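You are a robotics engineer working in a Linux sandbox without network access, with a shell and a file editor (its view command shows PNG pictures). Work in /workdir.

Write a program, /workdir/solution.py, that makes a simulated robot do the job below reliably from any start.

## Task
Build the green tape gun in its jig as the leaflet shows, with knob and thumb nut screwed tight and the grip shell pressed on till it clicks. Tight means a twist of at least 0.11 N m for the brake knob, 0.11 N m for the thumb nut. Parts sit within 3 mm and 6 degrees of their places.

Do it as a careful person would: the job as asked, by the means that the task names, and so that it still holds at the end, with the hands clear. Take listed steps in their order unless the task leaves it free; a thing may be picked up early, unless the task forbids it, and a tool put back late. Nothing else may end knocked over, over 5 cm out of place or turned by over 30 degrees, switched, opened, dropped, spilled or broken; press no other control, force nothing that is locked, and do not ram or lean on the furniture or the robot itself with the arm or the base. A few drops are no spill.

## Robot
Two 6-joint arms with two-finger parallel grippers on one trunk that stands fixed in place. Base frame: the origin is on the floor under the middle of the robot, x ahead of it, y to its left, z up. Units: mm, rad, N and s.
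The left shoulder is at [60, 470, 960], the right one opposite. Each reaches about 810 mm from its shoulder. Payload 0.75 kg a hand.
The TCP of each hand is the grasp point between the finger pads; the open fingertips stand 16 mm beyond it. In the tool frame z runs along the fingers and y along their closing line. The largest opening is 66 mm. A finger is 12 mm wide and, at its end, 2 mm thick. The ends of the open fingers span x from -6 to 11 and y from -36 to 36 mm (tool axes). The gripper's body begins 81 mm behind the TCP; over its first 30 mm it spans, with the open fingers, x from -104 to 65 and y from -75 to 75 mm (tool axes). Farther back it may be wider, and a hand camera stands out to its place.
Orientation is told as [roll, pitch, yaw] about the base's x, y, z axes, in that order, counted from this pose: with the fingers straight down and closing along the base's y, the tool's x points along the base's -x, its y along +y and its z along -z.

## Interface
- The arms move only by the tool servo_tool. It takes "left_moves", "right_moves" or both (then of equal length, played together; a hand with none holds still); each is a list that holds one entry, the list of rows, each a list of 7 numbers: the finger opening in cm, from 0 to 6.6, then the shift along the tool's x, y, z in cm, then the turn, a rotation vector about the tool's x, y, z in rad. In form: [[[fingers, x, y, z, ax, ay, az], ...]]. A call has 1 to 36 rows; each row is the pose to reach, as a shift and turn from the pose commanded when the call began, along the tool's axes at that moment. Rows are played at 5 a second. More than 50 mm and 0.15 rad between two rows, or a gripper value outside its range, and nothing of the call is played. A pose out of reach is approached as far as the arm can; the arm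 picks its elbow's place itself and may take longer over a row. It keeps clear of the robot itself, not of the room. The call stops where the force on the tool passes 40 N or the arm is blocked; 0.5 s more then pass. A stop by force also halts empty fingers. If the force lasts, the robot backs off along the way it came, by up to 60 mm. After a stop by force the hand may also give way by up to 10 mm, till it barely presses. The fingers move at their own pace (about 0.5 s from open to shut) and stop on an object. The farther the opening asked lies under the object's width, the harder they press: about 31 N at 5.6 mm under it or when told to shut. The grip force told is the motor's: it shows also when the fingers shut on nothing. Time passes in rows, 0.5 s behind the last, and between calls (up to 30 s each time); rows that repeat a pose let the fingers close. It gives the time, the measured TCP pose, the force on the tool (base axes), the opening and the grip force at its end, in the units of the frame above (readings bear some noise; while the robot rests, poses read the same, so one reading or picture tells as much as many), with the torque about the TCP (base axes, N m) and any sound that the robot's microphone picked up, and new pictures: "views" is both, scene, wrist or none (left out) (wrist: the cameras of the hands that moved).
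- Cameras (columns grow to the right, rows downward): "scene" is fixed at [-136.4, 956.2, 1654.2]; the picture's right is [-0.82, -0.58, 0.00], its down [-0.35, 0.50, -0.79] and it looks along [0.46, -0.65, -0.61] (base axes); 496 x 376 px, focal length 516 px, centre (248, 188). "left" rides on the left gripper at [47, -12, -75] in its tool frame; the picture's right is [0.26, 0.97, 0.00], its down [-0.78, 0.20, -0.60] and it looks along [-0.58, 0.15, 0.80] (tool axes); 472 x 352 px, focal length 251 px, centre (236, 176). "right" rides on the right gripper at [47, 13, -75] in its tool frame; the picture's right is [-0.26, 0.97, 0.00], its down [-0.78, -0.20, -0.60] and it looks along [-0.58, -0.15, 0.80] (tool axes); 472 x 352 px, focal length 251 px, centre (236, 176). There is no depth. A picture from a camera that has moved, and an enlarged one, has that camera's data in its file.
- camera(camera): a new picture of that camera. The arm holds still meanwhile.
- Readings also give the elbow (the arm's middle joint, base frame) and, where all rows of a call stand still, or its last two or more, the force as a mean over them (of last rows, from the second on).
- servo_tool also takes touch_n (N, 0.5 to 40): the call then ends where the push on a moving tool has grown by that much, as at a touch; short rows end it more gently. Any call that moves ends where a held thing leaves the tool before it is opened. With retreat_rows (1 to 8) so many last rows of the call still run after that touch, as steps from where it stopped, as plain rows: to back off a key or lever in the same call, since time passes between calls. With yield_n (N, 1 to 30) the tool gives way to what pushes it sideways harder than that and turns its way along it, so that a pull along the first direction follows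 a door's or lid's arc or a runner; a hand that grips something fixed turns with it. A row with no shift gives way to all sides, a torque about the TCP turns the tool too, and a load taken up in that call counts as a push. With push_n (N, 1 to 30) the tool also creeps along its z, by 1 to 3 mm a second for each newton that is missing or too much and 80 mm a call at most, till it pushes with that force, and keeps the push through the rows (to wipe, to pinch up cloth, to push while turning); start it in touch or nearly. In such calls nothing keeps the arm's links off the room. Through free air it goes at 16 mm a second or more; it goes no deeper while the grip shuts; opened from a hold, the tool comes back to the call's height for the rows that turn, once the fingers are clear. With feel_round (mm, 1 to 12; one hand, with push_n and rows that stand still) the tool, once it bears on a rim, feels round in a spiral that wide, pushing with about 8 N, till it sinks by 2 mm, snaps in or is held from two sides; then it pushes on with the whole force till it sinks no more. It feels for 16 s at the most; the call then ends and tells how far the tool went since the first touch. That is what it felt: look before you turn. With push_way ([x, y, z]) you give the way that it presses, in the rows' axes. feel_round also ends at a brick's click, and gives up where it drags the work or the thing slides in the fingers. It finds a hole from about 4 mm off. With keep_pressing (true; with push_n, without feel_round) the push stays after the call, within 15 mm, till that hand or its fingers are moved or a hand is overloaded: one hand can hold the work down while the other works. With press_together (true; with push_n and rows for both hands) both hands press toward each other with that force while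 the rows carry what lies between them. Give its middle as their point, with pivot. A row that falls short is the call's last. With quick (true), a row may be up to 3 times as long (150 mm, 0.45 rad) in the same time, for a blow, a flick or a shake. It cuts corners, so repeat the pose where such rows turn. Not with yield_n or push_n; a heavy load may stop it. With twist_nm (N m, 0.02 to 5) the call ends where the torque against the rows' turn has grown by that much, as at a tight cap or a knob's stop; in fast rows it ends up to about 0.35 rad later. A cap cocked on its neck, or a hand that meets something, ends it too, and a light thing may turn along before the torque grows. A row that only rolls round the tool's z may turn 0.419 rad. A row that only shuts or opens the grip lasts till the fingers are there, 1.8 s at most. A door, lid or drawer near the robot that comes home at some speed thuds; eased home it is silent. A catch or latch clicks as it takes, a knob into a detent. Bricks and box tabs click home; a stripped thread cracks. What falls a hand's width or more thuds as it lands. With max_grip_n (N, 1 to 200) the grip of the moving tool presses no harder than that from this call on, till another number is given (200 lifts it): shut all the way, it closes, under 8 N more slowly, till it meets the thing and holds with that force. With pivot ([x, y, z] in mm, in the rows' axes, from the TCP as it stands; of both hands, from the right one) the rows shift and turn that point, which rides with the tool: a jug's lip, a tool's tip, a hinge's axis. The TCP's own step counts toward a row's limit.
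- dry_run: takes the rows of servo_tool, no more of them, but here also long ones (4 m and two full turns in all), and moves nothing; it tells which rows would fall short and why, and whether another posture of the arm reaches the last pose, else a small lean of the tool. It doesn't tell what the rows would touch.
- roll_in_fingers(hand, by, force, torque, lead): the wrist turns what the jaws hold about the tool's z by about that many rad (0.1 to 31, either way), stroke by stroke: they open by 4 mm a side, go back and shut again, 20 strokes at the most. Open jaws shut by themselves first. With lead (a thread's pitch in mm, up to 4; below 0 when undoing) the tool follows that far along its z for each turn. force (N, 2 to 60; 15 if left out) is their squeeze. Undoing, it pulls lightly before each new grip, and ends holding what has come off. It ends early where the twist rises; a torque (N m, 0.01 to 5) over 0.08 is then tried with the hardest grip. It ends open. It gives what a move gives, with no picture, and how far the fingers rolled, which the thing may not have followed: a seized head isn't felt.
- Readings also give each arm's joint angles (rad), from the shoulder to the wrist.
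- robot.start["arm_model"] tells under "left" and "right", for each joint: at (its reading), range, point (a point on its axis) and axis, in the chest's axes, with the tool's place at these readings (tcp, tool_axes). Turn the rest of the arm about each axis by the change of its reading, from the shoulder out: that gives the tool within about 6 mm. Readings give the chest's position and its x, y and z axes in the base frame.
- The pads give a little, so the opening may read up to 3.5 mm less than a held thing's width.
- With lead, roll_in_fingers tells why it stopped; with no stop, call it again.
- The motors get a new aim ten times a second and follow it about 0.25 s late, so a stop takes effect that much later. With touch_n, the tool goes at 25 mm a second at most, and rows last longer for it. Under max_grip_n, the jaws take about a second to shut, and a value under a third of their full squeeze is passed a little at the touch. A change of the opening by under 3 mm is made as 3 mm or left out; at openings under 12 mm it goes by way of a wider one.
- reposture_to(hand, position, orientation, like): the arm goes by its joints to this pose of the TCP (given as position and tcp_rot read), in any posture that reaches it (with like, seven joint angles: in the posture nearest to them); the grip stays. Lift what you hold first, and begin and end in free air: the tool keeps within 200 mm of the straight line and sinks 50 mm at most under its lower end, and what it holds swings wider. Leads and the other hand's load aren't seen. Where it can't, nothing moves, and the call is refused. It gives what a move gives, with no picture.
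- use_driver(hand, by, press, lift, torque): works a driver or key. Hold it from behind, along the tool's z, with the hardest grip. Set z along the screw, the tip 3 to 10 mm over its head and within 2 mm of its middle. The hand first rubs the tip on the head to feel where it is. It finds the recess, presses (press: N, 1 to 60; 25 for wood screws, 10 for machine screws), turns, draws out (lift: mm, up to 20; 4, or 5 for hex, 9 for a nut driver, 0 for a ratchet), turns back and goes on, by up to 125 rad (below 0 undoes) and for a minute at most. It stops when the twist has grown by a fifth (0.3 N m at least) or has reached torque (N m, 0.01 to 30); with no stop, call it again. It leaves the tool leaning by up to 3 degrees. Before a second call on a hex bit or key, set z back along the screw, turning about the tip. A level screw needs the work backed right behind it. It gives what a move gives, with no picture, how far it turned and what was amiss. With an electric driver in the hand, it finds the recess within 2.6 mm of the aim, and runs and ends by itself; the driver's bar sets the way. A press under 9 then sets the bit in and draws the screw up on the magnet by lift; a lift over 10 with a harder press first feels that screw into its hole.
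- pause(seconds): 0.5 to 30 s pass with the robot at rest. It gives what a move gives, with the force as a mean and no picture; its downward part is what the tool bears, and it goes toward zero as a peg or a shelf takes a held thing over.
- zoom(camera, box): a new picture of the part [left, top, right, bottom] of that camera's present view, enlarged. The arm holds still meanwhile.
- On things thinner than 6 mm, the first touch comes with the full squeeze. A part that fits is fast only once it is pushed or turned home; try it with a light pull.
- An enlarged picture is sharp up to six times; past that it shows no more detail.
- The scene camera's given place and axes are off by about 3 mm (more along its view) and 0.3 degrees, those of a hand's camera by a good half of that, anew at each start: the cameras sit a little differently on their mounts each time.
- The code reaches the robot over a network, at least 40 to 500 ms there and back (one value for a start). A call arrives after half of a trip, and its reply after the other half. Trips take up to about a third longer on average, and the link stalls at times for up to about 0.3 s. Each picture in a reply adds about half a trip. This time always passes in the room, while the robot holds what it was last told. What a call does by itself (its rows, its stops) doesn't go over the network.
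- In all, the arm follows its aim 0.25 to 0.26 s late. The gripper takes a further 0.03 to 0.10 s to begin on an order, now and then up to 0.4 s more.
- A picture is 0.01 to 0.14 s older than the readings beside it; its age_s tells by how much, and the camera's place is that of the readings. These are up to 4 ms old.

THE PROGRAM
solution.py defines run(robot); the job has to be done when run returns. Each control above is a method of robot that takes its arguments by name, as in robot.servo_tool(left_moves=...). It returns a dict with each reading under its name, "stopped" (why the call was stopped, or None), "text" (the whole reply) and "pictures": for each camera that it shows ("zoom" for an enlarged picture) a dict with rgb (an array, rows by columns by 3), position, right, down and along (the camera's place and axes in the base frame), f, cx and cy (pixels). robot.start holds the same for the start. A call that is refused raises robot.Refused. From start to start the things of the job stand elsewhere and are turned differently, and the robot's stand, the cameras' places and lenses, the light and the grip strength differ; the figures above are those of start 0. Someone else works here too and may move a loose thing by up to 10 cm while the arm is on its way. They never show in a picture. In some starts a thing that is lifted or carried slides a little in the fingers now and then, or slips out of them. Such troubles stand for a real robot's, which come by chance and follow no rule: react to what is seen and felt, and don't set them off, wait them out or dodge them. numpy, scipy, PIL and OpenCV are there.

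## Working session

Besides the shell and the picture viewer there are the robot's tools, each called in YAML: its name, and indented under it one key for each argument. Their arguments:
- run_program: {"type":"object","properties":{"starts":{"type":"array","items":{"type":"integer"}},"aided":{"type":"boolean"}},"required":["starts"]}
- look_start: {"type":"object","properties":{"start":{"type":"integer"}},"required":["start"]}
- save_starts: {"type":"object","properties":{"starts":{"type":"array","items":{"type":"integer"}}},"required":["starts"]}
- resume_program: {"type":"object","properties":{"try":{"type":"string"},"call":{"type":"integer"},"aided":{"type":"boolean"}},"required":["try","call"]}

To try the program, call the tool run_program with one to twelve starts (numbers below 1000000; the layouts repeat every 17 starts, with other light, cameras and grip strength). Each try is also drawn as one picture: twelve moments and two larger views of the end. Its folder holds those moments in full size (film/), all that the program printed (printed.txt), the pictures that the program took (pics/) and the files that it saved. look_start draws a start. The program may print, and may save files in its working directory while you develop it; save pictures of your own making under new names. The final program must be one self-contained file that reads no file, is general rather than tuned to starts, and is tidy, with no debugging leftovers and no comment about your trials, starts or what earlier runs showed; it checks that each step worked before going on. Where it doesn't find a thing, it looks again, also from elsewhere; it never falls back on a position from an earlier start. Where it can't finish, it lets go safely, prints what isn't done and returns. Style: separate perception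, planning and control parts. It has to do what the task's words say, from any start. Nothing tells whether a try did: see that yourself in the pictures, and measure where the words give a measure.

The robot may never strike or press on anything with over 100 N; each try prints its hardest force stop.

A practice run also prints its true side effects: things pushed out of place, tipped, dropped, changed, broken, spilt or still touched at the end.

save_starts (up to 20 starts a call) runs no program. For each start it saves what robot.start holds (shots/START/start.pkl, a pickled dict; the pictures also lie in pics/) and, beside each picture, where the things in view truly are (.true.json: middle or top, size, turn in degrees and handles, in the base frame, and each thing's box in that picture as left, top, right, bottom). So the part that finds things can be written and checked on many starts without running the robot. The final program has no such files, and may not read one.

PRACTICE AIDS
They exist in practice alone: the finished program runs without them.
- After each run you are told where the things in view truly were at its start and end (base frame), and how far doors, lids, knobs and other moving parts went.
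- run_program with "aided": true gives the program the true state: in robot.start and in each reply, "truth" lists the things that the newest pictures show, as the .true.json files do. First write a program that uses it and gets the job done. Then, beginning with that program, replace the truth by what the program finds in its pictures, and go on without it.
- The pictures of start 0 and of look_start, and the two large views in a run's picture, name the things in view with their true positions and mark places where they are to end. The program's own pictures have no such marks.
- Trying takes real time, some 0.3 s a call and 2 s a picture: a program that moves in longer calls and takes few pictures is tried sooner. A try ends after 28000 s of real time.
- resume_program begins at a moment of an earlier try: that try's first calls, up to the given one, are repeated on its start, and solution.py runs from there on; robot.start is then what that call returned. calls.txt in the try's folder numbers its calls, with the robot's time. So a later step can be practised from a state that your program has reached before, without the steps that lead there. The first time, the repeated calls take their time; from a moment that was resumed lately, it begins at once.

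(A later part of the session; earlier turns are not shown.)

```bash
cd /workdir && wc -l src/*.py && cat src/80_job.py
```

```text
    17 src/00_header.py
   174 src/10_geometry.py
   159 src/20_shapes.py
   144 src/25_models.py
   314 src/30_fit.py
   295 src/35_search.py
    80 src/37_measure.py
    88 src/40_calibration.py
   134 src/45_scene.py
   416 src/50_planning.py
   201 src/60_control.py
   479 src/80_job.py
  2501 total
# ======================================================================
# The job: every step is checked, and a failed one is taken up afresh
# ======================================================================

# Base-frame views for the left arm (x, y, z, heading, lean); the right arm mirrors them.
PARK = (330, 430, 1020, 0, 0)
SURVEY = np.array([(330, 430, 990, -70, 5), (500, 430, 1010, -70, 5), (410, 320, 1050, -10, -20),
                   (480, 220, 980, 50, 0), (340, 130, 1000, -30, -10), (440, 170, 1010, -55, 0)])
SURVEY_SHIFTS = [(0, 0, 0, 0, 0), (-45, -35, -20, 25, 0), (20, 50, -15, -20, 12)]
SEARCH_ORDER = ("roll", "hub", "shell", "cheek", "wiper", "rubber", "knob", "washer", "nut", "guide")
SQUEEZE = dict(washer=8, hub=25, roll=30, knob=20, guide=20, rubber=20, wiper=22, cheek=28, nut=20, shell=28)
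STEPS_PER_PART = 30
SNUG, TIGHT = 0.1, 0.18


class Setback(Exception):
    """A step did not work out."""


def expect(condition, complaint):
    if not condition:
        raise Setback(complaint)


def expect_done(stopped):
    expect(not stopped, f"the arm was stopped ({stopped})")


class Job:
    def __init__(self, robot):
        self.robot = robot
        self.calibration = Calibration(robot.start)
        self.scene = Scene()
        self.eyes = Eyes(robot, self.calibration, self.scene)
        self.planner = Planner(self.calibration)
        self.arms = {side: Arm(robot, side, self.calibration) for side in SIDES}
        self.searches = 0
        self.failed_picks = []
        self.misfit = False

    def trace(self, *what):
        pass

    # ---- getting about

    def other(self, arm):
        return self.arms[opposite(arm.side)]

    @staticmethod
    def posture(arm, view):
        x, y, z, heading, lean = view
        sign = 1 if arm.side == "left" else -1
        return arm.linkage.solve(rigid(tool_rotation(sign * heading, lean), [x, sign * y, z]))

    def obstacles(self, without=None):
        return Obstacles(self.scene.clouds(without))

    @staticmethod
    def hand_body(arm):
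        return Placed(arm.pose, None, hand_mesh(int(round(arm.width))), "hand")

    def travel(self, arm, joints):
        """Move to the joints by a way that is clear of the things and of the other hand."""
        expect(arm.linkage.room(joints) > -0.05, "the place is out of reach")
        points, margins = hand_cloud(int(max(arm.width, arm.opening)))
        if arm.part:
            load = apply(arm.held, arm.part.mesh.cloud[::12])
            points, margins = np.r_[points, load], np.r_[margins, np.full(len(load), 6.0)]
        other = self.other(arm)
        clouds = self.scene.clouds() + [apply(other.pose, self.hand_body(other).mesh.cloud)]
        if other.part:
            clouds.append(apply(other.pose @ other.held, other.part.mesh.cloud))
        way = self.planner.way(arm.side, arm.goal, joints, (points, margins), Obstacles(clouds))
        expect_done(arm.sweep(way, 22 if arm.part else 32))

    def come_over(self, arm, pose, offset):
        """Travel to the offset from the pose, or to as much of it as is within reach."""
        self.park(self.other(arm))
        choices = arm.readings_for(np.array([shifted(pose, share * offset) for share in (1, 0.8, 0.6, 0.4)]))
        self.travel(arm, choices[np.argmax(arm.linkage.room(choices) > 0)])

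    def park(self, arm):
        joints = self.posture(arm, PARK)
        if np.abs(joints - arm.goal).max() > 0.1:
            self.travel(arm, joints)

    # ---- finding things

    def tour(self, shift, move):
        """Pictures of the table from both hands: (side, picture, joints, opening)."""
        views = []
        for arm in self.arms.values():
            for view in SURVEY + shift:
                move(arm, self.posture(arm, view))
                views.append((arm.side, self.eyes.picture(arm.side), arm.joints, arm.width))
            move(arm, self.posture(arm, PARK))
        return views

    def get_bearings(self):
        """Look the table over: where the board, the cameras, the hands and the parts truly are."""
        for arm in self.arms.values():
            arm.jump(self.posture(arm, PARK))
        for shift in SURVEY_SHIFTS:
            views = self.tour(shift, lambda arm, joints: arm.sweep([arm.goal, joints], 36))
            shots = self.eyes.orient(views)
            if shots:
                self.scene.note_surroundings(shots)
                for name in SEARCH_ORDER:
                    self.note_part(PARTS[name], shots)
                self.scene.note_clutter(shots)
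                return
        raise Setback("the board with the jig was not found")

    def note_part(self, part, shots):
        body = find_part(part, shots, self.scene.others(part.name))
        if body is not None:
            self.scene.put(part, body.pose)
            self.trace("found", part, apply(body.pose, part.mesh.centre))

    def search(self, part):
        """Look for a lost part, from other places each time."""
        for arm in self.arms.values():
            arm.opening = WIDEST
            self.park(arm)
        shift = SURVEY_SHIFTS[self.searches % len(SURVEY_SHIFTS)]
        self.searches += 1
        self.note_part(part, self.eyes.placed_shots(self.tour(shift, self.travel)))
        expect(part.name in self.scene.bodies, "not found")

    def watch(self, arm, targets):
        """Bring the other hand to where its camera sees the targets from the side."""
        watcher = self.other(arm)
        if self.eyes.has_in_view(watcher, targets.mean(0)):
            return
        obstacles = Obstacles(self.scene.clouds() + [apply(arm.pose, self.hand_body(arm).mesh.cloud)])
        pose = self.planner.viewpoint(watcher.side, targets, (arm.pose @ CAMERA_MOUNTS[arm.side])[:3, 3], obstacles)
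        if pose is not None:
            watcher.opening = WIDEST
            self.travel(watcher, watcher.readings_for(pose))

    def look_at(self, part, pose, first, also=None):
        """Shots of a part that should be at the pose: from the first arm, and from the other if it has it in view."""
        centre = apply(pose, part.mesh.centre)
        focus = centre if also is None else (centre + also) / 2
        radius = part.mesh.radius + np.linalg.norm(focus - centre) + 10
        arms = [first] + [self.other(first)] * bool(self.eyes.has_in_view(self.other(first), centre))
        return [shot for arm in arms for shot in self.eyes.look(
            arm, focus, radius, [Placed(pose, None, part.mesh, part.name), self.hand_body(self.other(arm))])]

    def see_lying(self, arm, part):
        """Measure a loose part from close by; it counts as lost if it is not there."""
        pose = self.scene.bodies.pop(part.name).pose
        shots = self.look_at(part, pose, arm)
        match = measure_lying(part, pose, shots, self.scene.others())
        self.trace("lying", part, shots, *match)
        expect(is_sure(match), "not where it was")
        self.scene.put(part, match.pose)
        return match.pose

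    def see_held(self, arm, also=None):
        """Measure how the part lies in the hand; returns its pose."""
        part = arm.part
        self.check_hold(arm)
        shots = self.look_at(part, arm.pose @ arm.held, arm, also)
        match = measure_held(part, arm.pose, arm.held, shots, self.scene.others())
        arm.held = inverse(arm.pose) @ match.pose
        self.trace("held", part, shots, *match)
        return match.pose

    # ---- taking and passing on

    def check_hold(self, arm):
        if arm.width < 0.5 * arm.span:
            arm.part = None
            raise Setback("slipped out of the fingers")

    def shut_on(self, arm, part, pose, grasp):
        """Grip the part; the fingers open again unless they find it as wide as it should be."""
        opening = arm.opening
        arm.relax()
        arm.squeeze(SQUEEZE[part.name])
        self.trace("shut", part, arm.width, grasp.width)
        if not 0.7 * grasp.width - 1 < arm.width < grasp.width + 7:
            arm.open_to(opening)
            return False
        arm.part, arm.held, arm.span = part, inverse(arm.pose) @ pose, grasp.width
        return True

    def shunned(self, pick):
        """The extra cost of a pick that is like one that has failed."""
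        return sum(6.0 for pose in self.failed_picks if np.less(gap(pose, pick.pose), (12, 20)).all())

    def pick(self, part):
        planned = self.scene.bodies[part.name].pose
        pick = self.planner.route(part, planned, self.obstacles(), self.obstacles(part.name), self.shunned)
        if pick is None:
            del self.scene.bodies[part.name]
            raise Setback("no hand can take it as it seems to lie")
        arm, way = self.arms[pick.side], approach(pick.pose)
        arm.opening = pick.opening
        self.come_over(arm, pick.pose, 40 * way)
        pose = self.see_lying(arm, part)
        pose = nearest_equivalent(part, pose, planned)
        if np.greater(gap(centred(part, pose), centred(part, planned)), (6, 9)).any():
            return
        target = pose @ inverse(planned) @ pick.pose
        self.failed_picks.append(target)
        stopped = arm.close_in(target, way, 14)
        self.trace("at grasp", part, arm.side, arm.miss(target))
        if stopped or not self.shut_on(arm, part, pose, pick.grasp):
            arm.shift(40 * way)
            raise Setback("the fingers missed it")
        self.failed_picks.pop()
        self.misfit = False
        del self.scene.bodies[part.name]
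        arm.shift(UP * (max(40, ENTRY[part.name] + 12 - pose[2, 3]) if is_on_post(part, self.scene.seat(part), pose) else 40))
        self.see_held(arm)

    def pass_on(self, arm):
        """Bring the held part one step nearer to its seat."""
        self.check_hold(arm)
        move = self.planner.next_move(arm.side, arm.part, Grasp(inverse(arm.held), arm.width, 0), self.obstacles())
        self.trace("move", arm.part, arm.side, move and move[0])
        if move is None:
            return self.lay_aside(arm)
        {"seat": self.seat, "hand over": self.hand_over, "set down": self.set_down}[move[0]](arm, move[1])

    def hand_over(self, giver, meeting):
        part, taker, taking = giver.part, self.other(giver), meeting.taking
        self.park(taker)
        self.travel(giver, giver.readings_for(meeting.place))
        giver.relax()
        self.check_hold(giver)
        expected = giver.pose @ giver.held
        taker.opening = taking.opening
        self.travel(taker, taker.readings_for(expected @ taking.pose @ rigid(None, -UP * 45)))
        blockers = [self.hand_body(giver), Placed(expected, None, part.mesh, part.name)]
        shots = self.eyes.look(taker, apply(expected, part.mesh.centre), part.mesh.radius + 12, blockers)
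        match = measure_offered(part, expected, shots, self.scene.others())
        self.trace("offered", part, shots, *match)
        pose = nearest_equivalent(part, match.pose, expected)
        target, back = pose @ taking.pose, -(pose @ taking.pose)[:3, 2]
        taken = is_sure(match) and not taker.close_in(target, back, 22)
        self.trace("at grasp", part, taker.side, taker.miss(target))
        if not (taken and self.shut_on(taker, part, pose, taking.grasp)):
            taker.glide(shifted(target, 50 * back))
            self.park(taker)
            giver.open_to(0)
            self.see_held(giver)
            raise Setback("the other hand could not take it over")
        giver.part = None
        giver.open_to(giver.width + 14)
        giver.shift(-50 * giver.pose[:3, 2])
        self.see_held(taker)
        self.park(giver)

    def let_go(self, arm, spare=10):
        """Open the fingers and draw them back."""
        part, pose = arm.part, arm.pose @ arm.held
        arm.relax()
        arm.open_to(arm.width + spare)
        arm.part = None
        self.scene.put(part, pose)
        arm.shift(42 * approach(arm.pose))

    def set_down(self, arm, option):
        place = option.pose @ arm.held
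        self.come_over(arm, option.pose, UP * 30)
        self.see_held(arm)
        arm.glide(nearest_equivalent(arm.part, place, arm.pose @ arm.held) @ inverse(arm.held), 5)
        self.let_go(arm)

    def lay_aside(self, arm):
        """Lay the part on a free spot of the board, in whatever way the hand can."""
        part = arm.part
        option = self.planner.lay_down(arm.side, part, Grasp(inverse(arm.held), arm.width, 0), self.obstacles())
        expect(np.isfinite(option.cost), "no place to lay it down")
        self.come_over(arm, option.pose, UP * 30)
        arm.glide(option.pose, 5)
        self.let_go(arm)

    # ---- seating

    def line_up(self, arm):
        """Hold the part over its post, a shade against the way it would skid; returns the seat, turned as the part is."""
        part = arm.part
        for _ in range(3):
            pose = self.see_held(arm, tip_of(part))
            seat = nearest_equivalent(part, self.scene.seat(part), pose)
            above = shifted(seat, UP * hover_height(part) - 0.5 * arm.lean())
            miss, tilt = np.linalg.norm((mouth_of(part, above) - mouth_of(part, pose))[:2]), gap(seat, pose)[1]
            self.trace("line up", part, mouth_of(part, above) - mouth_of(part, pose), tilt)
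            expect(miss < 25 and tilt < 25, "it has shifted in the fingers")
            expect_done(arm.settle(above @ inverse(arm.held), UP, 0.8))
            if miss < 2.5 and tilt < 2:
                break
        return seat

    def lower(self, arm, seat, enough):
        """Lower the part to the pose; if it stays above the height that is enough, press until it sinks."""
        def sunk():
            return mouth_of(arm.part, arm.pose @ arm.held)[2] < enough

        arm.glide(seat @ inverse(arm.held), 4)
        for force in (0, 3, 6, 9):
            if force:
                arm.bear(force)
            self.trace("lower", arm.part, force, mouth_of(arm.part, arm.pose @ arm.held) - mouth_of(arm.part, seat), arm.force)
            if sunk() and not force:
                return True
            if sunk() or force in (0, 9):
                arm.relax()
            if sunk():
                return True
        return False

    def seat(self, arm, option):
        """Slip the part over its post, see that it went on, lower it and let go."""
        part = arm.part
        release, hover = RELEASE.get(part.name, 0), hover_height(part)
        self.come_over(arm, shifted(option.pose, UP * (hover - release)), UP * 18)
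        expect_done(arm.glide(shifted(option.pose, UP * (hover - release)), 6))
        self.watch(arm, sight_marks(part, shifted(part.seat, UP * hover)))
        seat = self.line_up(arm)
        height = max(hover - HOVER - 5, release)
        self.lower(arm, shifted(seat, UP * height - 0.5 * arm.lean()), ENTRY[part.name] - 2.3)
        if not is_on_post(part, seat, self.see_held(arm, tip_of(part))):
            arm.feel_for_hole()
            if not is_on_post(part, seat, self.see_held(arm, tip_of(part))):
                arm.shift(UP * 16)
                raise Setback("it did not go onto its post")
        seat = nearest_equivalent(part, self.scene.seat(part), seat)
        while height > release:
            height = max(height - 9, release)
            if not self.lower(arm, shifted(seat, UP * height), part.seat[2, 3] + height + 3.5):
                break
        self.let_go(arm)
        self.scene.put(part, shifted(seat, UP * (release if part.name in THREADED else 0)))

    def see_seated(self, part):
        """Look at the part on its post; returns how high above its seat it is."""
        arm = min(self.arms.values(), key=lambda arm: gap(arm.pose, part.seat)[0])
        pose = self.scene.bodies[part.name].pose
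        arm.open_to(WIDEST)
        self.watch(arm, sight_marks(part, pose))
        centre = apply(pose, part.mesh.centre)
        shots = self.look_at(part, pose, arm if self.eyes.has_in_view(arm, centre) else self.other(arm))
        seat = nearest_equivalent(part, self.scene.seat(part), pose)
        match = measure_seated(part, seat, shots, self.scene.others(part.name))
        self.trace("seated", part, shots, *match)
        del self.scene.bodies[part.name]
        expect(is_sure(match), "not seen on its post")
        self.scene.put(part, match.pose)
        expect(is_on_post(part, seat, match.pose), "it is not on its post")
        return (centred(part, match.pose) - centred(part, seat))[2, 3]

    # ---- making fast

    def screw(self, part):
        """Turn the part down its thread stroke by stroke, until it twice withstands the full twist."""
        side, poses = self.planner.stroke(part, self.obstacles(part.name))
        expect(side, "no hand can turn it")
        arm, opening = self.arms[side], GRASPS[part.name][0].width + 12
        height = (centred(part, self.scene.bodies[part.name].pose) - centred(part, part.seat))[2, 3]
        arm.opening = opening
        self.come_over(arm, shifted(poses[len(poses) // 2], UP * height), UP * 30)
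        self.eyes.look(arm, top_of(part), 40)
        poses = self.scene.frame.pose @ poses
        arm.glide(shifted(poses[len(poses) // 2], UP * height))
        arm.pass_through(shifted(poses[len(poses) // 2::-2], UP * height))
        turned, stops = 0.0, 0
        while stops < 3:
            expect(turned < 10 * 360, "it does not come tight")
            start = shifted(poses[0], UP * max(height - turned / 360, 0))
            if np.linalg.norm(arm.miss(start)) > 2.5:
                expect_done(arm.settle(start, UP, 2.0))
            first, arm.opening = arm.pose, 0
            self.trace("stroke", part, arm.miss(start), stops, turned)
            step, twist, grip = (3, TIGHT, FULL_GRIP) if stops else (7.4, SNUG, 16)
            stopped = arm.pass_through(screwed(first, self.scene.seat(part), 5 * (len(poses) - 1), step),
                                       fingers_first=True, twist_nm=twist, max_grip_n=grip)
            angle, width = gap(first, arm.pose)[1], arm.width
            self.trace("turned", part, angle, width, arm.force, stopped)
            turned += angle
            stops = stops + 1 if stopped and "torque" in stopped and (angle < 15 or stops < 2) else 0
            arm.opening = opening
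            if stopped:
                arm.open_to(opening)
            back = shifted(poses[:int(angle / 5) + 1], UP * max(height - turned / 360, 0))
            arm.pass_through(np.r_[back[:0:-2], back[:1], back[:1]], fingers_first=True, quick=True, max_grip_n=FULL_GRIP)
            if abs(width - GRASPS[part.name][0].width) > 4:
                arm.shift(UP * 30)
                raise Setback("the fingers missed it")
        self.scene.put(part, self.scene.seat(part))
        arm.shift(UP * 16)
        arm.pass_through(shifted(poses[:len(poses) // 2], UP * 16))
        arm.shift(30 * approach(arm.pose))

    def push_down(self, part, place, forces):
        """Press on a place of the part with the shut fingertips."""
        option = self.planner.press(place, self.obstacles(part.name))
        expect(np.isfinite(option.cost), "no hand can press on it")
        arm = self.arms[option.side]
        arm.opening = 0
        self.come_over(arm, option.pose, UP * 20)
        expect_done(arm.settle(option.pose, UP, 1.5))
        arm.shift(-UP * 10, 4)
        arm.relax()
        clicks = arm.clicks
        self.trace("touch", part, apply(arm.pose, FINGERTIP) - place, arm.force)
        for force in forces:
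            stopped = arm.bear(force)
            self.trace("pushed", part, force, apply(arm.pose, FINGERTIP) - place, arm.force)
            if stopped or arm.clicks > clicks:
                break
        arm.relax()
        arm.glide(shifted(option.pose, 30 * approach(option.pose)))
        return arm.clicks > clicks

    def finish(self, part):
        """Bring a part that is on its post all the way home; True once it is seen there."""
        height = self.see_seated(part)
        if part.name in THREADED:
            self.screw(part)
            height = self.see_seated(part)
        elif part.name == "shell":
            for x in (0, 34, -34):
                self.push_down(part, apply(self.scene.seat(part), [x, 0, part.height + max(height, 0)]), range(4, 34, 4))
            height = self.see_seated(part)
        elif height > 2.5:
            self.push_down(part, top_of(part) + UP * height, (3, 6))
            height = self.see_seated(part)
        self.misfit = height > 2.5 and part.name not in THREADED
        return height < 2.5

    # ---- the whole

    def step(self, part):
        """Do what comes next for the part; True when it is fitted."""
        holders = [arm for arm in self.arms.values() if arm.part]
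        if holders:
            self.pass_on(holders[0])
        elif part.name not in self.scene.bodies:
            self.search(part)
        elif is_on_post(part, self.scene.seat(part), self.scene.bodies[part.name].pose) and not self.misfit:
            return self.finish(part)
        else:
            self.pick(part)
        return False

    def fit(self, part):
        for _ in range(STEPS_PER_PART):
            try:
                if self.step(part):
                    return True
            except (Setback, self.robot.Refused) as trouble:
                print(f"{part.name}: {trouble}")
        return False

    def stand_back(self):
        """Lay down whatever is held and take both hands clear."""
        for arm in self.arms.values():
            for action in (self.lay_aside, self.park) if arm.part else (self.park,):
                try:
                    action(arm)
                except (Setback, self.robot.Refused) as trouble:
                    print(f"{arm.side} hand: {trouble}")


def run(robot):
    job, left = Job(robot), list(PARTS)
    try:
        job.get_bearings()
        while left and job.fit(PARTS[left[0]]):
            left.pop(0)
    except (Setback, robot.Refused) as trouble:
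        print(trouble)
    job.stand_back()
    print("Not done: " + ", ".join(left) if left else "The tape gun is built.")
```

```bash
cd /workdir && cat src/00_header.py src/10_geometry.py src/20_shapes.py src/25_models.py
```

```text
"""Builds the green tape gun in its jig.

Lengths are in mm.  Everything is planned in the work frame, whose origin is
the middle of the board's top.  The file has five parts: geometry, shapes,
perception, planning and control, followed by the job itself.
"""

import functools
import itertools
from collections import namedtuple

import cv2
import numpy as np
from scipy.ndimage import gaussian_filter1d
from scipy.spatial import cKDTree
from scipy.spatial.transform import Rotation

# ======================================================================
# Geometry: rigid transforms (4 x 4, mm) and the arms' kinematics
# ======================================================================

UP = np.array([0.0, 0.0, 1.0])
TOOL_DOWN = np.diag([-1.0, 1.0, -1.0])


def rigid(rotation=None, shift=None):
    pose = np.eye(4)
    if rotation is not None:
        pose[:3, :3] = rotation
    if shift is not None:
        pose[:3, 3] = shift
    return pose


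def inverse(pose):
    return rigid(pose[:3, :3].T, -pose[:3, :3].T @ pose[:3, 3])


def grid(*axes):
    """Every combination of the values, one to a row."""
    return np.stack(np.meshgrid(*axes, indexing="ij"), -1).reshape(-1, len(axes))


def apply(pose, points):
    return np.asarray(points, float) @ pose[:3, :3].T + pose[:3, 3]


def shifted(pose, shift):
    """The pose, or stack of poses, moved along the outer axes."""
    moved = np.array(pose)
    moved[..., :3, 3] += shift
    return moved


def unit(vectors):
    vectors = np.asarray(vectors, float)
    return vectors / (np.linalg.norm(vectors, axis=-1, keepdims=True) + 1e-12)


def rotation(vector):
    return cv2.Rodrigues(np.asarray(vector, float))[0]


def rotation_vector(matrix):
    return Rotation.from_matrix(matrix[:3, :3]).as_rotvec()


def rot_x(degrees):
    return rotation([np.radians(degrees), 0, 0])


def rot_y(degrees):
    return rotation([0, np.radians(degrees), 0])


def rot_z(degrees):
    return rotation([0, 0, np.radians(degrees)])


def rotation_between(a, b):
    """The smallest rotation that takes direction a to direction b."""
    a, b = unit(a), unit(b)
    axis = np.cross(a, b)
    if np.linalg.norm(axis) < 1e-9:
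        axis = np.cross(a, [0.6, 0.48, 0.64])
    return rotation(unit(axis) * np.arccos(np.clip(a @ b, -1, 1)))


def angle_between(a, b):
    return np.degrees(np.arccos(np.clip(unit(a) @ unit(b), -1, 1)))


def nudged(pose, twist):
    """The pose shifted by twist[:3] and turned about its origin by twist[3:]."""
    return rigid(rotation(twist[3:]) @ pose[:3, :3], pose[:3, 3] + twist[:3])


def difference(pose, origin):
    """The twist with which nudged() takes origin to pose."""
    turn = rotation_vector(pose[:3, :3] @ origin[:3, :3].T)
    return np.concatenate([pose[:3, 3] - origin[:3, 3], turn])


def gap(pose, other):
    """Distance (mm) and angle (degrees) between two poses."""
    twist = difference(pose, other)
    return np.linalg.norm(twist[:3]), np.degrees(np.linalg.norm(twist[3:]))


def blend(first, last, share):
    return nudged(first, share * difference(last, first))


def tool_rotation(heading, lean, roll=0.0):
    """Fingers down, leaned towards the heading, then rolled (degrees)."""
    return rot_z(heading) @ rot_y(-lean) @ TOOL_DOWN @ rot_z(roll)


def spin(axis, angles):
    """A stack of poses turned about the x (0), y (1) or z (2) axis."""
    angles = np.asarray(angles, float)
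    poses = np.tile(np.eye(4), angles.shape + (1, 1))
    i, j = (axis + 1) % 3, (axis + 2) % 3
    poses[..., i, i] = poses[..., j, j] = np.cos(angles)
    poses[..., j, i] = np.sin(angles)
    poses[..., i, j] = -np.sin(angles)
    return poses


class Linkage:
    """One arm's nominal kinematics in the base frame; works on stacks too."""

    UPPER, FORE, HAND = 305.94, 300.0, 199.7
    CRANK = np.arctan2(60.0, 300.0)
    MOVING = [0, 1, 3, 4, 5, 6]

    def __init__(self, side, start):
        model = start["arm_model"][side]
        self.shoulder = np.array(start["chest position"]) + model["point"][1]
        self.low, self.high = np.array(model["range"])[self.MOVING].T
        self.signs = np.array([-1, 1, 1, -1, 1, -1]) if side == "left" else np.ones(6)

    def links(self, joints):
        """Frames at the elbow, at the wrist (before it bends) and at the TCP."""
        a = np.moveaxis(np.asarray(joints) * self.signs, -1, 0)
        upper = rigid(None, self.shoulder) @ spin(2, a[0]) @ spin(1, a[1] + self.CRANK)
        elbow = upper @ rigid(None, UP * self.UPPER) @ spin(1, a[2] - self.CRANK)
        wrist = elbow @ rigid(None, UP * self.FORE) @ spin(2, a[3])
        return elbow, wrist, wrist @ spin(1, a[4]) @ spin(2, a[5]) @ rigid(None, UP * self.HAND)

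    def forward(self, joints):
        return self.links(joints)[2]

    def solve(self, poses, near=None):
        """Joints for the poses, elbow up and the wrist bent the nearer way; NaN where out of reach."""
        wrist = poses[..., :3, 3] - poses[..., :3, 2] * self.HAND - self.shoulder
        span = np.linalg.norm(wrist, axis=-1)
        span = np.where((span < self.UPPER + self.FORE) & (span > 100), span, np.nan)
        yaw = np.arctan2(wrist[..., 1], wrist[..., 0])
        slope = np.arccos(wrist[..., 2] / span)
        spare = (self.UPPER ** 2 - self.FORE ** 2) / span
        upper = slope - np.arccos((span + spare) / (2 * self.UPPER)) - self.CRANK
        fore = slope + np.arccos((span - spare) / (2 * self.FORE))
        turn = spin(1, -fore) @ spin(2, -yaw) @ poses
        twist = np.arctan2(turn[..., 1, 2], turn[..., 0, 2]) * self.signs[3]
        way = np.where(np.cos(twist - (0 if near is None else near[..., 3])) < 0, -1, 1)
        return np.stack([yaw, upper, fore - upper,
                         np.arctan2(way * turn[..., 1, 2], way * turn[..., 0, 2]),
                         way * np.arccos(np.clip(turn[..., 2, 2], -1, 1)),
                         np.arctan2(way * turn[..., 2, 1], -way * turn[..., 2, 0])], -1) * self.signs

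    def room(self, joints):
        """Radians left to a limit or a straight elbow."""
        low = np.maximum(self.low, [-np.inf, -np.inf, self.CRANK + 0.16, -np.inf, -np.inf, -np.inf])
        return np.nan_to_num(np.minimum(joints - low, self.high - joints).min(-1), nan=-1.0)

    def loads(self, joints):
        """Levers (m) of the elbow, wrist and hand about each joint that gravity loads."""
        elbow, wrist, tool = self.links(joints)
        hinge = elbow[..., :3, 1]
        moment = np.cross(UP, tool[..., :3, 2]) * self.HAND / 1000
        fore = (np.cross(UP, elbow[..., :3, 2]) * hinge).sum(-1) * self.FORE / 1000
        upper = (np.cross(UP, elbow[..., :3, 3] - self.shoulder) * hinge).sum(-1) / 1000
        hand = (moment * hinge).sum(-1)
        roll = (moment * wrist[..., :3, 2]).sum(-1) * self.signs[3]
        bend = (moment * wrist[..., :3, 1]).sum(-1)
        none = np.zeros_like(upper)
        return np.stack([none, 1.4 * upper + fore + 0.4 * hand, fore + 0.4 * hand,
                         0.4 * roll, 0.4 * bend, none], -1)


# ======================================================================
# Shapes: solids, meshes and the models of everything in the job
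# ======================================================================


COLOUR_NAMES = ("open", "wood", "blue", "plate", "steel", "green", "black", "red", "card",
                "felt", "rubber", "white", "yellow", "brass", "finger", "hole", "paper")


class Solid:
    """Rings of equally many corners, joined into a closed surface."""

    def __init__(self, rings, colours, drawn=True):
        self.rings = np.array(rings, float)
        bands = len(self.rings) + 1
        self.colours = [colours] * bands if isinstance(colours, str) else colours
        self.drawn = drawn

    def moved(self, pose):
        return Solid(apply(pose, self.rings), self.colours, self.drawn)


def circle(radius, centre=(0, 0), sides=24):
    turn = np.arange(sides) * 2 * np.pi / sides
    return np.c_[np.cos(turn), np.sin(turn)] * radius + centre


def rectangle(length, width, centre=(0, 0), degrees=0.0):
    corners = np.array([[1, 1], [-1, 1], [-1, -1], [1, -1]]) * [length, width] / 2
    return corners @ rot_z(degrees)[:2, :2].T + centre


def rounded(outline, radii, steps=4):
    """A polygon with its corners replaced by arcs."""
    outline = np.asarray(outline, float)
    points = []
    for i, radius in enumerate(np.broadcast_to(radii, len(outline))):
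        corner = outline[i]
        if radius == 0:
            points.append(corner)
            continue
        back = unit(outline[i - 1] - corner)
        ahead = unit(outline[(i + 1) % len(outline)] - corner)
        half = np.arccos(back @ ahead) / 2
        centre = corner + unit(back + ahead) * radius / np.sin(half)
        first = corner + back * radius / np.tan(half) - centre
        last = corner + ahead * radius / np.tan(half) - centre
        for share in np.linspace(0, 1, steps + 1):
            points.append(centre + radius * unit(first + share * (last - first)))
    return np.array(points)


def level(outline, z):
    return np.c_[outline, np.full(len(outline), float(z))]


def prism(outline, bottom, top, colour, drawn=True):
    """An anticlockwise outline, extruded along z."""
    return Solid([level(outline, bottom), level(outline, top)], colour, drawn)


def lathe(profile, colours, centre=(0, 0), sides=24, drawn=True):
    """A profile of (radius, z) points, from the underside round to the top."""
    return Solid([level(circle(r, centre, sides), z) for r, z in profile], colours, drawn)


def decal(outline, z, colour, facing=1):
    """A flat mark on a face: a hole, a label or an inlay."""
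    return Solid([level(outline[::facing], z + 0.05 * facing)], colour)


class Mesh:
    """Triangles for occlusion and colour, and points along every edge."""

    CREASE = np.cos(np.radians(38))

    def __init__(self, solids, spacing=1.5):
        corners, triangles, colours, edges, normals, sides = [], [], [], [], [], []
        for solid in solids:
            self._add(solid, corners, triangles, colours, edges, normals, sides)
        self.corners = np.array(corners)
        self.triangles = np.array(triangles)
        self.colours = np.array([COLOUR_NAMES.index(c) for c in colours])
        self.edges = np.array(edges, int).reshape(-1, 2)
        spans = np.diff(self.corners[self.edges], axis=1)[:, 0]
        counts = np.ceil(np.linalg.norm(spans, axis=1) / spacing - 1e-6).astype(int)
        self.edge_of = np.repeat(np.arange(len(counts)), counts)
        share = (np.arange(counts.sum()) - (np.cumsum(counts) - counts)[self.edge_of] + 0.5) / counts[self.edge_of]
        self.points = (self.corners[self.edges[self.edge_of, 0]]
                       + spans[self.edge_of] * share[:, None])
        self.spacing = spacing
        self.directions = unit(spans)
        self.tangents = self.directions[self.edge_of]
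        self.normals = np.array(normals).reshape(-1, 2, 3)
        self.creased = (self.normals[:, 0] * self.normals[:, 1]).sum(1) < self.CREASE
        self.creased |= np.array([first != second for first, second in sides], bool)
        low, high = self.corners.min(0), self.corners.max(0)
        self.centre, self.radius = (low + high) / 2, np.linalg.norm(high - low) / 2

    def edges_facing(self, eye):
        """Indices of the points on outlines and on creases that face the eye."""
        sight = unit(eye - self.corners[self.edges[:, 0]])
        facing = (self.normals * sight[:, None]).sum(2)
        shown = (facing[:, 0] * facing[:, 1] < 0) | (self.creased & (facing.min(1) > 0.08))
        shown &= np.abs((self.directions * sight).sum(1)) < 0.97
        return np.flatnonzero(shown[self.edge_of])

    def surface(self, spacing):
        """Points spread over the faces, with their normals and colours."""
        a, b, c = self.corners[self.triangles].transpose(1, 0, 2)
        normals = np.cross(b - a, c - a)
        areas = np.cumsum(np.linalg.norm(normals, axis=1)) / 2
        faces = np.searchsorted(areas, np.arange(0.5, areas[-1] / spacing ** 2) * spacing ** 2)
        u, v = (np.arange(len(faces))[:, None] * [0.7548777, 0.5698403] % 1).T[:, :, None]
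        points = a[faces] + np.sqrt(u) * ((b - a)[faces] + v * (c - b)[faces])
        return points, unit(normals[faces]), self.colours[faces]

    def cloud(self):
        """Points all over the body, close enough together to test for clearance."""
        return np.r_[self.corners, self.points, self.surface(np.clip(self.radius / 25, 1.5, 6))[0]]

    @staticmethod
    def _add(solid, corners, triangles, colours, edges, normals, sides):
        rings = solid.rings
        count, size = rings.shape[:2]
        index = len(corners) + np.arange(count * size).reshape(count, size)
        after = np.roll(index, -1, axis=1)
        corners.extend(rings.reshape(-1, 3))
        following = np.roll(rings, -1, axis=1)
        caps = unit(np.cross(rings, following).sum(1))
        faces = unit(np.cross(following[1:] - rings[:-1], rings[1:] - following[:-1]))
        below = -caps[0] if count > 1 else caps[0]
        faces = np.concatenate([np.tile(below, (1, size, 1)), faces, np.tile(caps[-1], (1, size, 1))])
        for ring, colour, order in ((-1, solid.colours[-1], 1), (0, solid.colours[0], -1))[:count]:
            if colour != "open":
                corners.append(rings[ring].mean(0))
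                triangles.extend((len(corners) - 1, *(a, b)[::order])
                                 for a, b in zip(index[ring], after[ring]))
                colours.extend([colour] * size)
        for k, i in itertools.product(range(count), range(size)):
            band = k + 1 < count
            if band:
                triangles.append((index[k, i], after[k, i], after[k + 1, i]))
                triangles.append((index[k, i], after[k + 1, i], index[k + 1, i]))
                colours.extend([solid.colours[k + 1]] * 2)
            if not solid.drawn:
                continue
            pair = (solid.colours[k], solid.colours[k + 1]) if count > 1 else (solid.colours[0], "open")
            if count == 1 or "open" not in pair:
                edges.append((index[k, i], after[k, i]))
                normals.append((faces[k, i], faces[k + 1, i]))
                sides.append(pair)
            if band:
                edges.append((index[k, i], index[k + 1, i]))
                normals.append((faces[k + 1, i - 1], faces[k + 1, i]))
                sides.append((solid.colours[k + 1],) * 2)


BOARD = (260.0, 700.0, 14.0)
BOARD_TOP = 754.0
PLATE = 3.0
POST_TOP = 55.0
POST_HEADING = 118.0
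AXLE = np.array([45.6, 75.5])
MIDDLE_POST = np.array([-32.7, 25.3])
SQUARE_POST = MIDDLE_POST + 35.0 * rot_z(POST_HEADING)[:2, 0]
GUIDE_POST = MIDDLE_POST - 35.0 * rot_z(POST_HEADING)[:2, 0]
HANDLE = rigid(rot_z(-90), [41.9, -72.9, 27.0])


def handle_outline():
    along = np.r_[-55.8, np.linspace(-49, 49, 22), 55.8]
    front = np.c_[along, -15.5 - 1.23 * np.cos(2 * np.pi * (along - 2.0) / 27.7)]
    t = np.linspace(-1, 1, 9)
    back = np.c_[-55.8 * t, 17.0 - 1.1 * t - 2.0 * t ** 2]
    radii = np.zeros(len(front) + len(back))
    radii[[0, len(front) - 1, len(front), -1]] = 2.7
    return rounded(np.r_[front, back], radii, 2)


def post(centre, radius, shoulder, tip, top):
    return lathe([(radius, PLATE), (radius, shoulder), (tip, shoulder + 0.01),
                  (tip, top - 1.5), (tip - 1, top)], "steel", centre, 16)


def frame_solids():
    plate = [(78.4, 67.5), (66.4, 101.6), (31.3, 107.5), (-60.7, 67.6),
             (-52.5, 17.2), (-22.6, -20.7), (61.5, -20.7)]
    peg = [(3, 0), (3, 5), (2, 6)]
    return [prism(rounded(plate, 7.6), 0, PLATE, "plate"),
            post(AXLE, 4, 66.2, 3, 78), post(MIDDLE_POST, 4, POST_TOP, 3, 74.4),
            post(GUIDE_POST, 3, POST_TOP, 2, 61.5),
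            prism(rectangle(6.4, 6.4, SQUARE_POST, POST_HEADING), PLATE, POST_TOP, "steel"),
            lathe([(2, POST_TOP), (2, 60), (1, 61.5)], "steel", SQUARE_POST, 16),
            prism(rectangle(31.7, 9, (41.6, -11.6)), PLATE, 27.3, "plate"),
            decal(rectangle(36, 9, (11.6, 11.3), POST_HEADING), PLATE, "paper"),
            prism(handle_outline(), -13.8, 0, "green").moved(HANDLE),
            lathe(peg, "green", (34, 0), 12).moved(HANDLE),
            lathe(peg, "green", (-34, 0), 12).moved(HANDLE)]


def board_solids():
    blocks = [(29.6, 7.7, (74.5, 22.5), 78.9, 5.4), (29.6, 7.7, (-16.5, 91.7), 23.5, 5.4),
              (29.6, 7.7, (-61.2, 41.8), 98.9, 5.4), (29.6, 7.7, (-41.2, -4.5), 128.2, 5.4),
              (30, 15.3, (37.7, -103), 0, 11.7), (8, 15.3, (18.7, -103), 0, 20.5),
              (8, 15.3, (63, -103), 0, 20.5), (6, 6, (-45, -300), 0, 13),
              (40, 7.5, (25.6, -237), 0, 7.3), (40, 7.5, (25.6, -273), 0, 7.3)]
    pegs = [(2.8, (-60, -225)), (3.8, (-60, -160)), (3.6, (-75, 175))]
    return ([prism(rectangle(*BOARD[:2]), -BOARD[2], 0, "wood"), decal(rectangle(12, 100, (-119, 288)), 0, "paper")]
            + [prism(rectangle(*block[:4]), 0, block[4], "blue") for block in blocks]
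            + [lathe([(radius, 0), (radius, 13)], "blue", centre, 12) for radius, centre in pegs])


def bores(outline, height):
    return [decal(outline, height, "hole"), decal(outline, 0, "hole", -1)]


def part_solids():
    """Each part as it sits in the gun, with its origin under the middle of its bore."""
    hub = [(44, 0), (44, 2), (35, 2.01), (35, 48.5), (32, 48.51), (32, 2.5), (11, 2.51), (11, 61)]
    roll = [(38.1, 0), (41.2, 0), (51, 0), (51, 48), (41.2, 48), (38.1, 48), (38.1, 0)]
    return {
        "washer": [lathe([(17, 0), (17, 4)], "felt", sides=32)] + bores(circle(4.7), 4),
        "hub": [lathe(hub, "black", sides=48), decal(circle(4.4), 61, "hole")],
        "roll": [lathe(roll, ["open", "card", "red", "red", "red", "card", "card", "open"], sides=48)],
        "knob": [lathe([(14.6, 0), (14.6, 11.8), (14.2, 11.81), (14.2, 14), (12, 16)], "green", sides=32),
                 decal(circle(3.5), 0, "hole", -1)],
        "guide": [lathe([(7, 0), (7, 51.5)], "white")] + bores(circle(3.4), 51.5),
        "rubber": [lathe([(14.3, 0), (15, 0.8), (15, 50.7), (14.3, 51.5)], "rubber", sides=32)]
        + bores(circle(4.4), 51.5),
        "wiper": [prism(rectangle(13.8, 13.8), 0, 51.5, "yellow"),
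                  prism(rectangle(37.1, 1.4, (25.45, 0)), 2, 49.5, "yellow")] + bores(rectangle(7.5, 7.5), 51.5),
        "cheek": [prism(rounded(rectangle(98, 28), 7), 0, 7, "green")] + bores(circle(3.3, sides=16), 7)
        + bores(circle(2.3, (35, 0), 16), 7) + bores(circle(2.3, (-35, 0), 16), 7),
        "nut": [lathe([(6.9, 0), (6.9, 2.8), (12, 2.81), (12, 12)], "brass")] + bores(circle(3.4), 12),
        "shell": [prism(handle_outline(), 0, 14.2, "green"), decal(rectangle(69.5, 15.7, (7.7, 0)), 14.2, "rubber")],
    }


FINGER_SECTIONS = [(-81, -20, 20, 8.5, 28), (-62, -22, 22, 7, 28), (-53, -28.5, 29.5, 6, 28),
                   (-46, -28, 27, 5.5, 27.5), (-35, -20.1, 18.4, 5.2, 24.8), (16, -1.4, 8.7, 0, 1)]
HAND_BOXES = [((-21, -75, -105), (22, 75, -81)), ((-36, -36, -142), (36, 36, -95)),
              ((-104, -40, -148), (-36, 40, -105)), ((-28, -28, -235), (28, 28, -140)),
              ((22, -34, -100), (65, 34, -68))]
CAMERA_MOUNTS = {"left": rigid(rotation(np.radians([-31.14, -23.97, 72.45])), [47.2, -12.4, -74.6]),
                 "right": rigid(rotation(np.radians([-25.64, -33.36, 100.78])), [47.1, 12.6, -75.4])}


def finger_solids(opening):
    """Both fingers in the tool frame; only the tapering tips have trustworthy edges."""
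    solids = []
    for side in (1, -1):
        rings = [level(np.array([[high, outer], [low, outer], [low, inner], [high, inner]])[::side]
                       * [1, side] + [0, side * opening / 2], z)
                 for z, low, high, inner, outer in FINGER_SECTIONS]
        solids += [Solid(rings[-2:], ["open", "finger", "finger"]), Solid(rings[:-1], "finger", False)]
    return solids


def hand_solids(opening):
    boxes = [prism(rectangle(*np.subtract(high, low)[:2], np.add(high, low)[:2] / 2), low[2], high[2], "finger", False)
             for low, high in HAND_BOXES]
    return finger_solids(opening) + boxes


FRAME_MESH = Mesh(frame_solids())
BOARD_MESH = Mesh(board_solids(), 2.0)


class Part:
    """A part's shape and looks, where it goes, and the turns that leave it the same."""

    def __init__(self, name, colour, seat, is_round=True, twins=()):
        self.name, self.colour, self.seat, self.round = name, colour, seat, is_round
        self.mesh = Mesh(part_solids()[name], 1.0)
        self.height = np.ptp(self.mesh.corners[:, 2])
        middle = rigid(None, UP * self.mesh.centre[2])
        self.twins = [np.eye(4)] + [middle @ rigid(turn) @ inverse(middle) for turn in twins]
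        points, normals, colours = self.mesh.surface(self.mesh.radius / 6)
        own = colours == COLOUR_NAMES.index(colour)
        self.patches, self.patch_normals = points[own], normals[own]
        self.patch_area = (self.mesh.radius / 6) ** 2


def seat_at(centre, z, heading=0.0):
    return rigid(rot_z(heading), [*centre, z])


FLIP = (rot_x(180),)
PARTS = {part.name: part for part in (
    Part("washer", "felt", seat_at(AXLE, PLATE), twins=FLIP),
    Part("hub", "black", seat_at(AXLE, PLATE + 4)),
    Part("roll", "red", seat_at(AXLE, PLATE + 6), twins=FLIP),
    Part("knob", "green", seat_at(AXLE, PLATE + 65)),
    Part("guide", "white", seat_at(GUIDE_POST, PLATE), twins=FLIP),
    Part("rubber", "rubber", seat_at(MIDDLE_POST, PLATE), twins=FLIP),
    Part("wiper", "yellow", seat_at(SQUARE_POST, PLATE, POST_HEADING), False, FLIP),
    Part("cheek", "green", seat_at(MIDDLE_POST, POST_TOP, POST_HEADING), False, (rot_z(180), rot_x(180), rot_y(180))),
    Part("nut", "brass", seat_at(MIDDLE_POST, POST_TOP + 7)),
    Part("shell", "green", HANDLE, False))}
```

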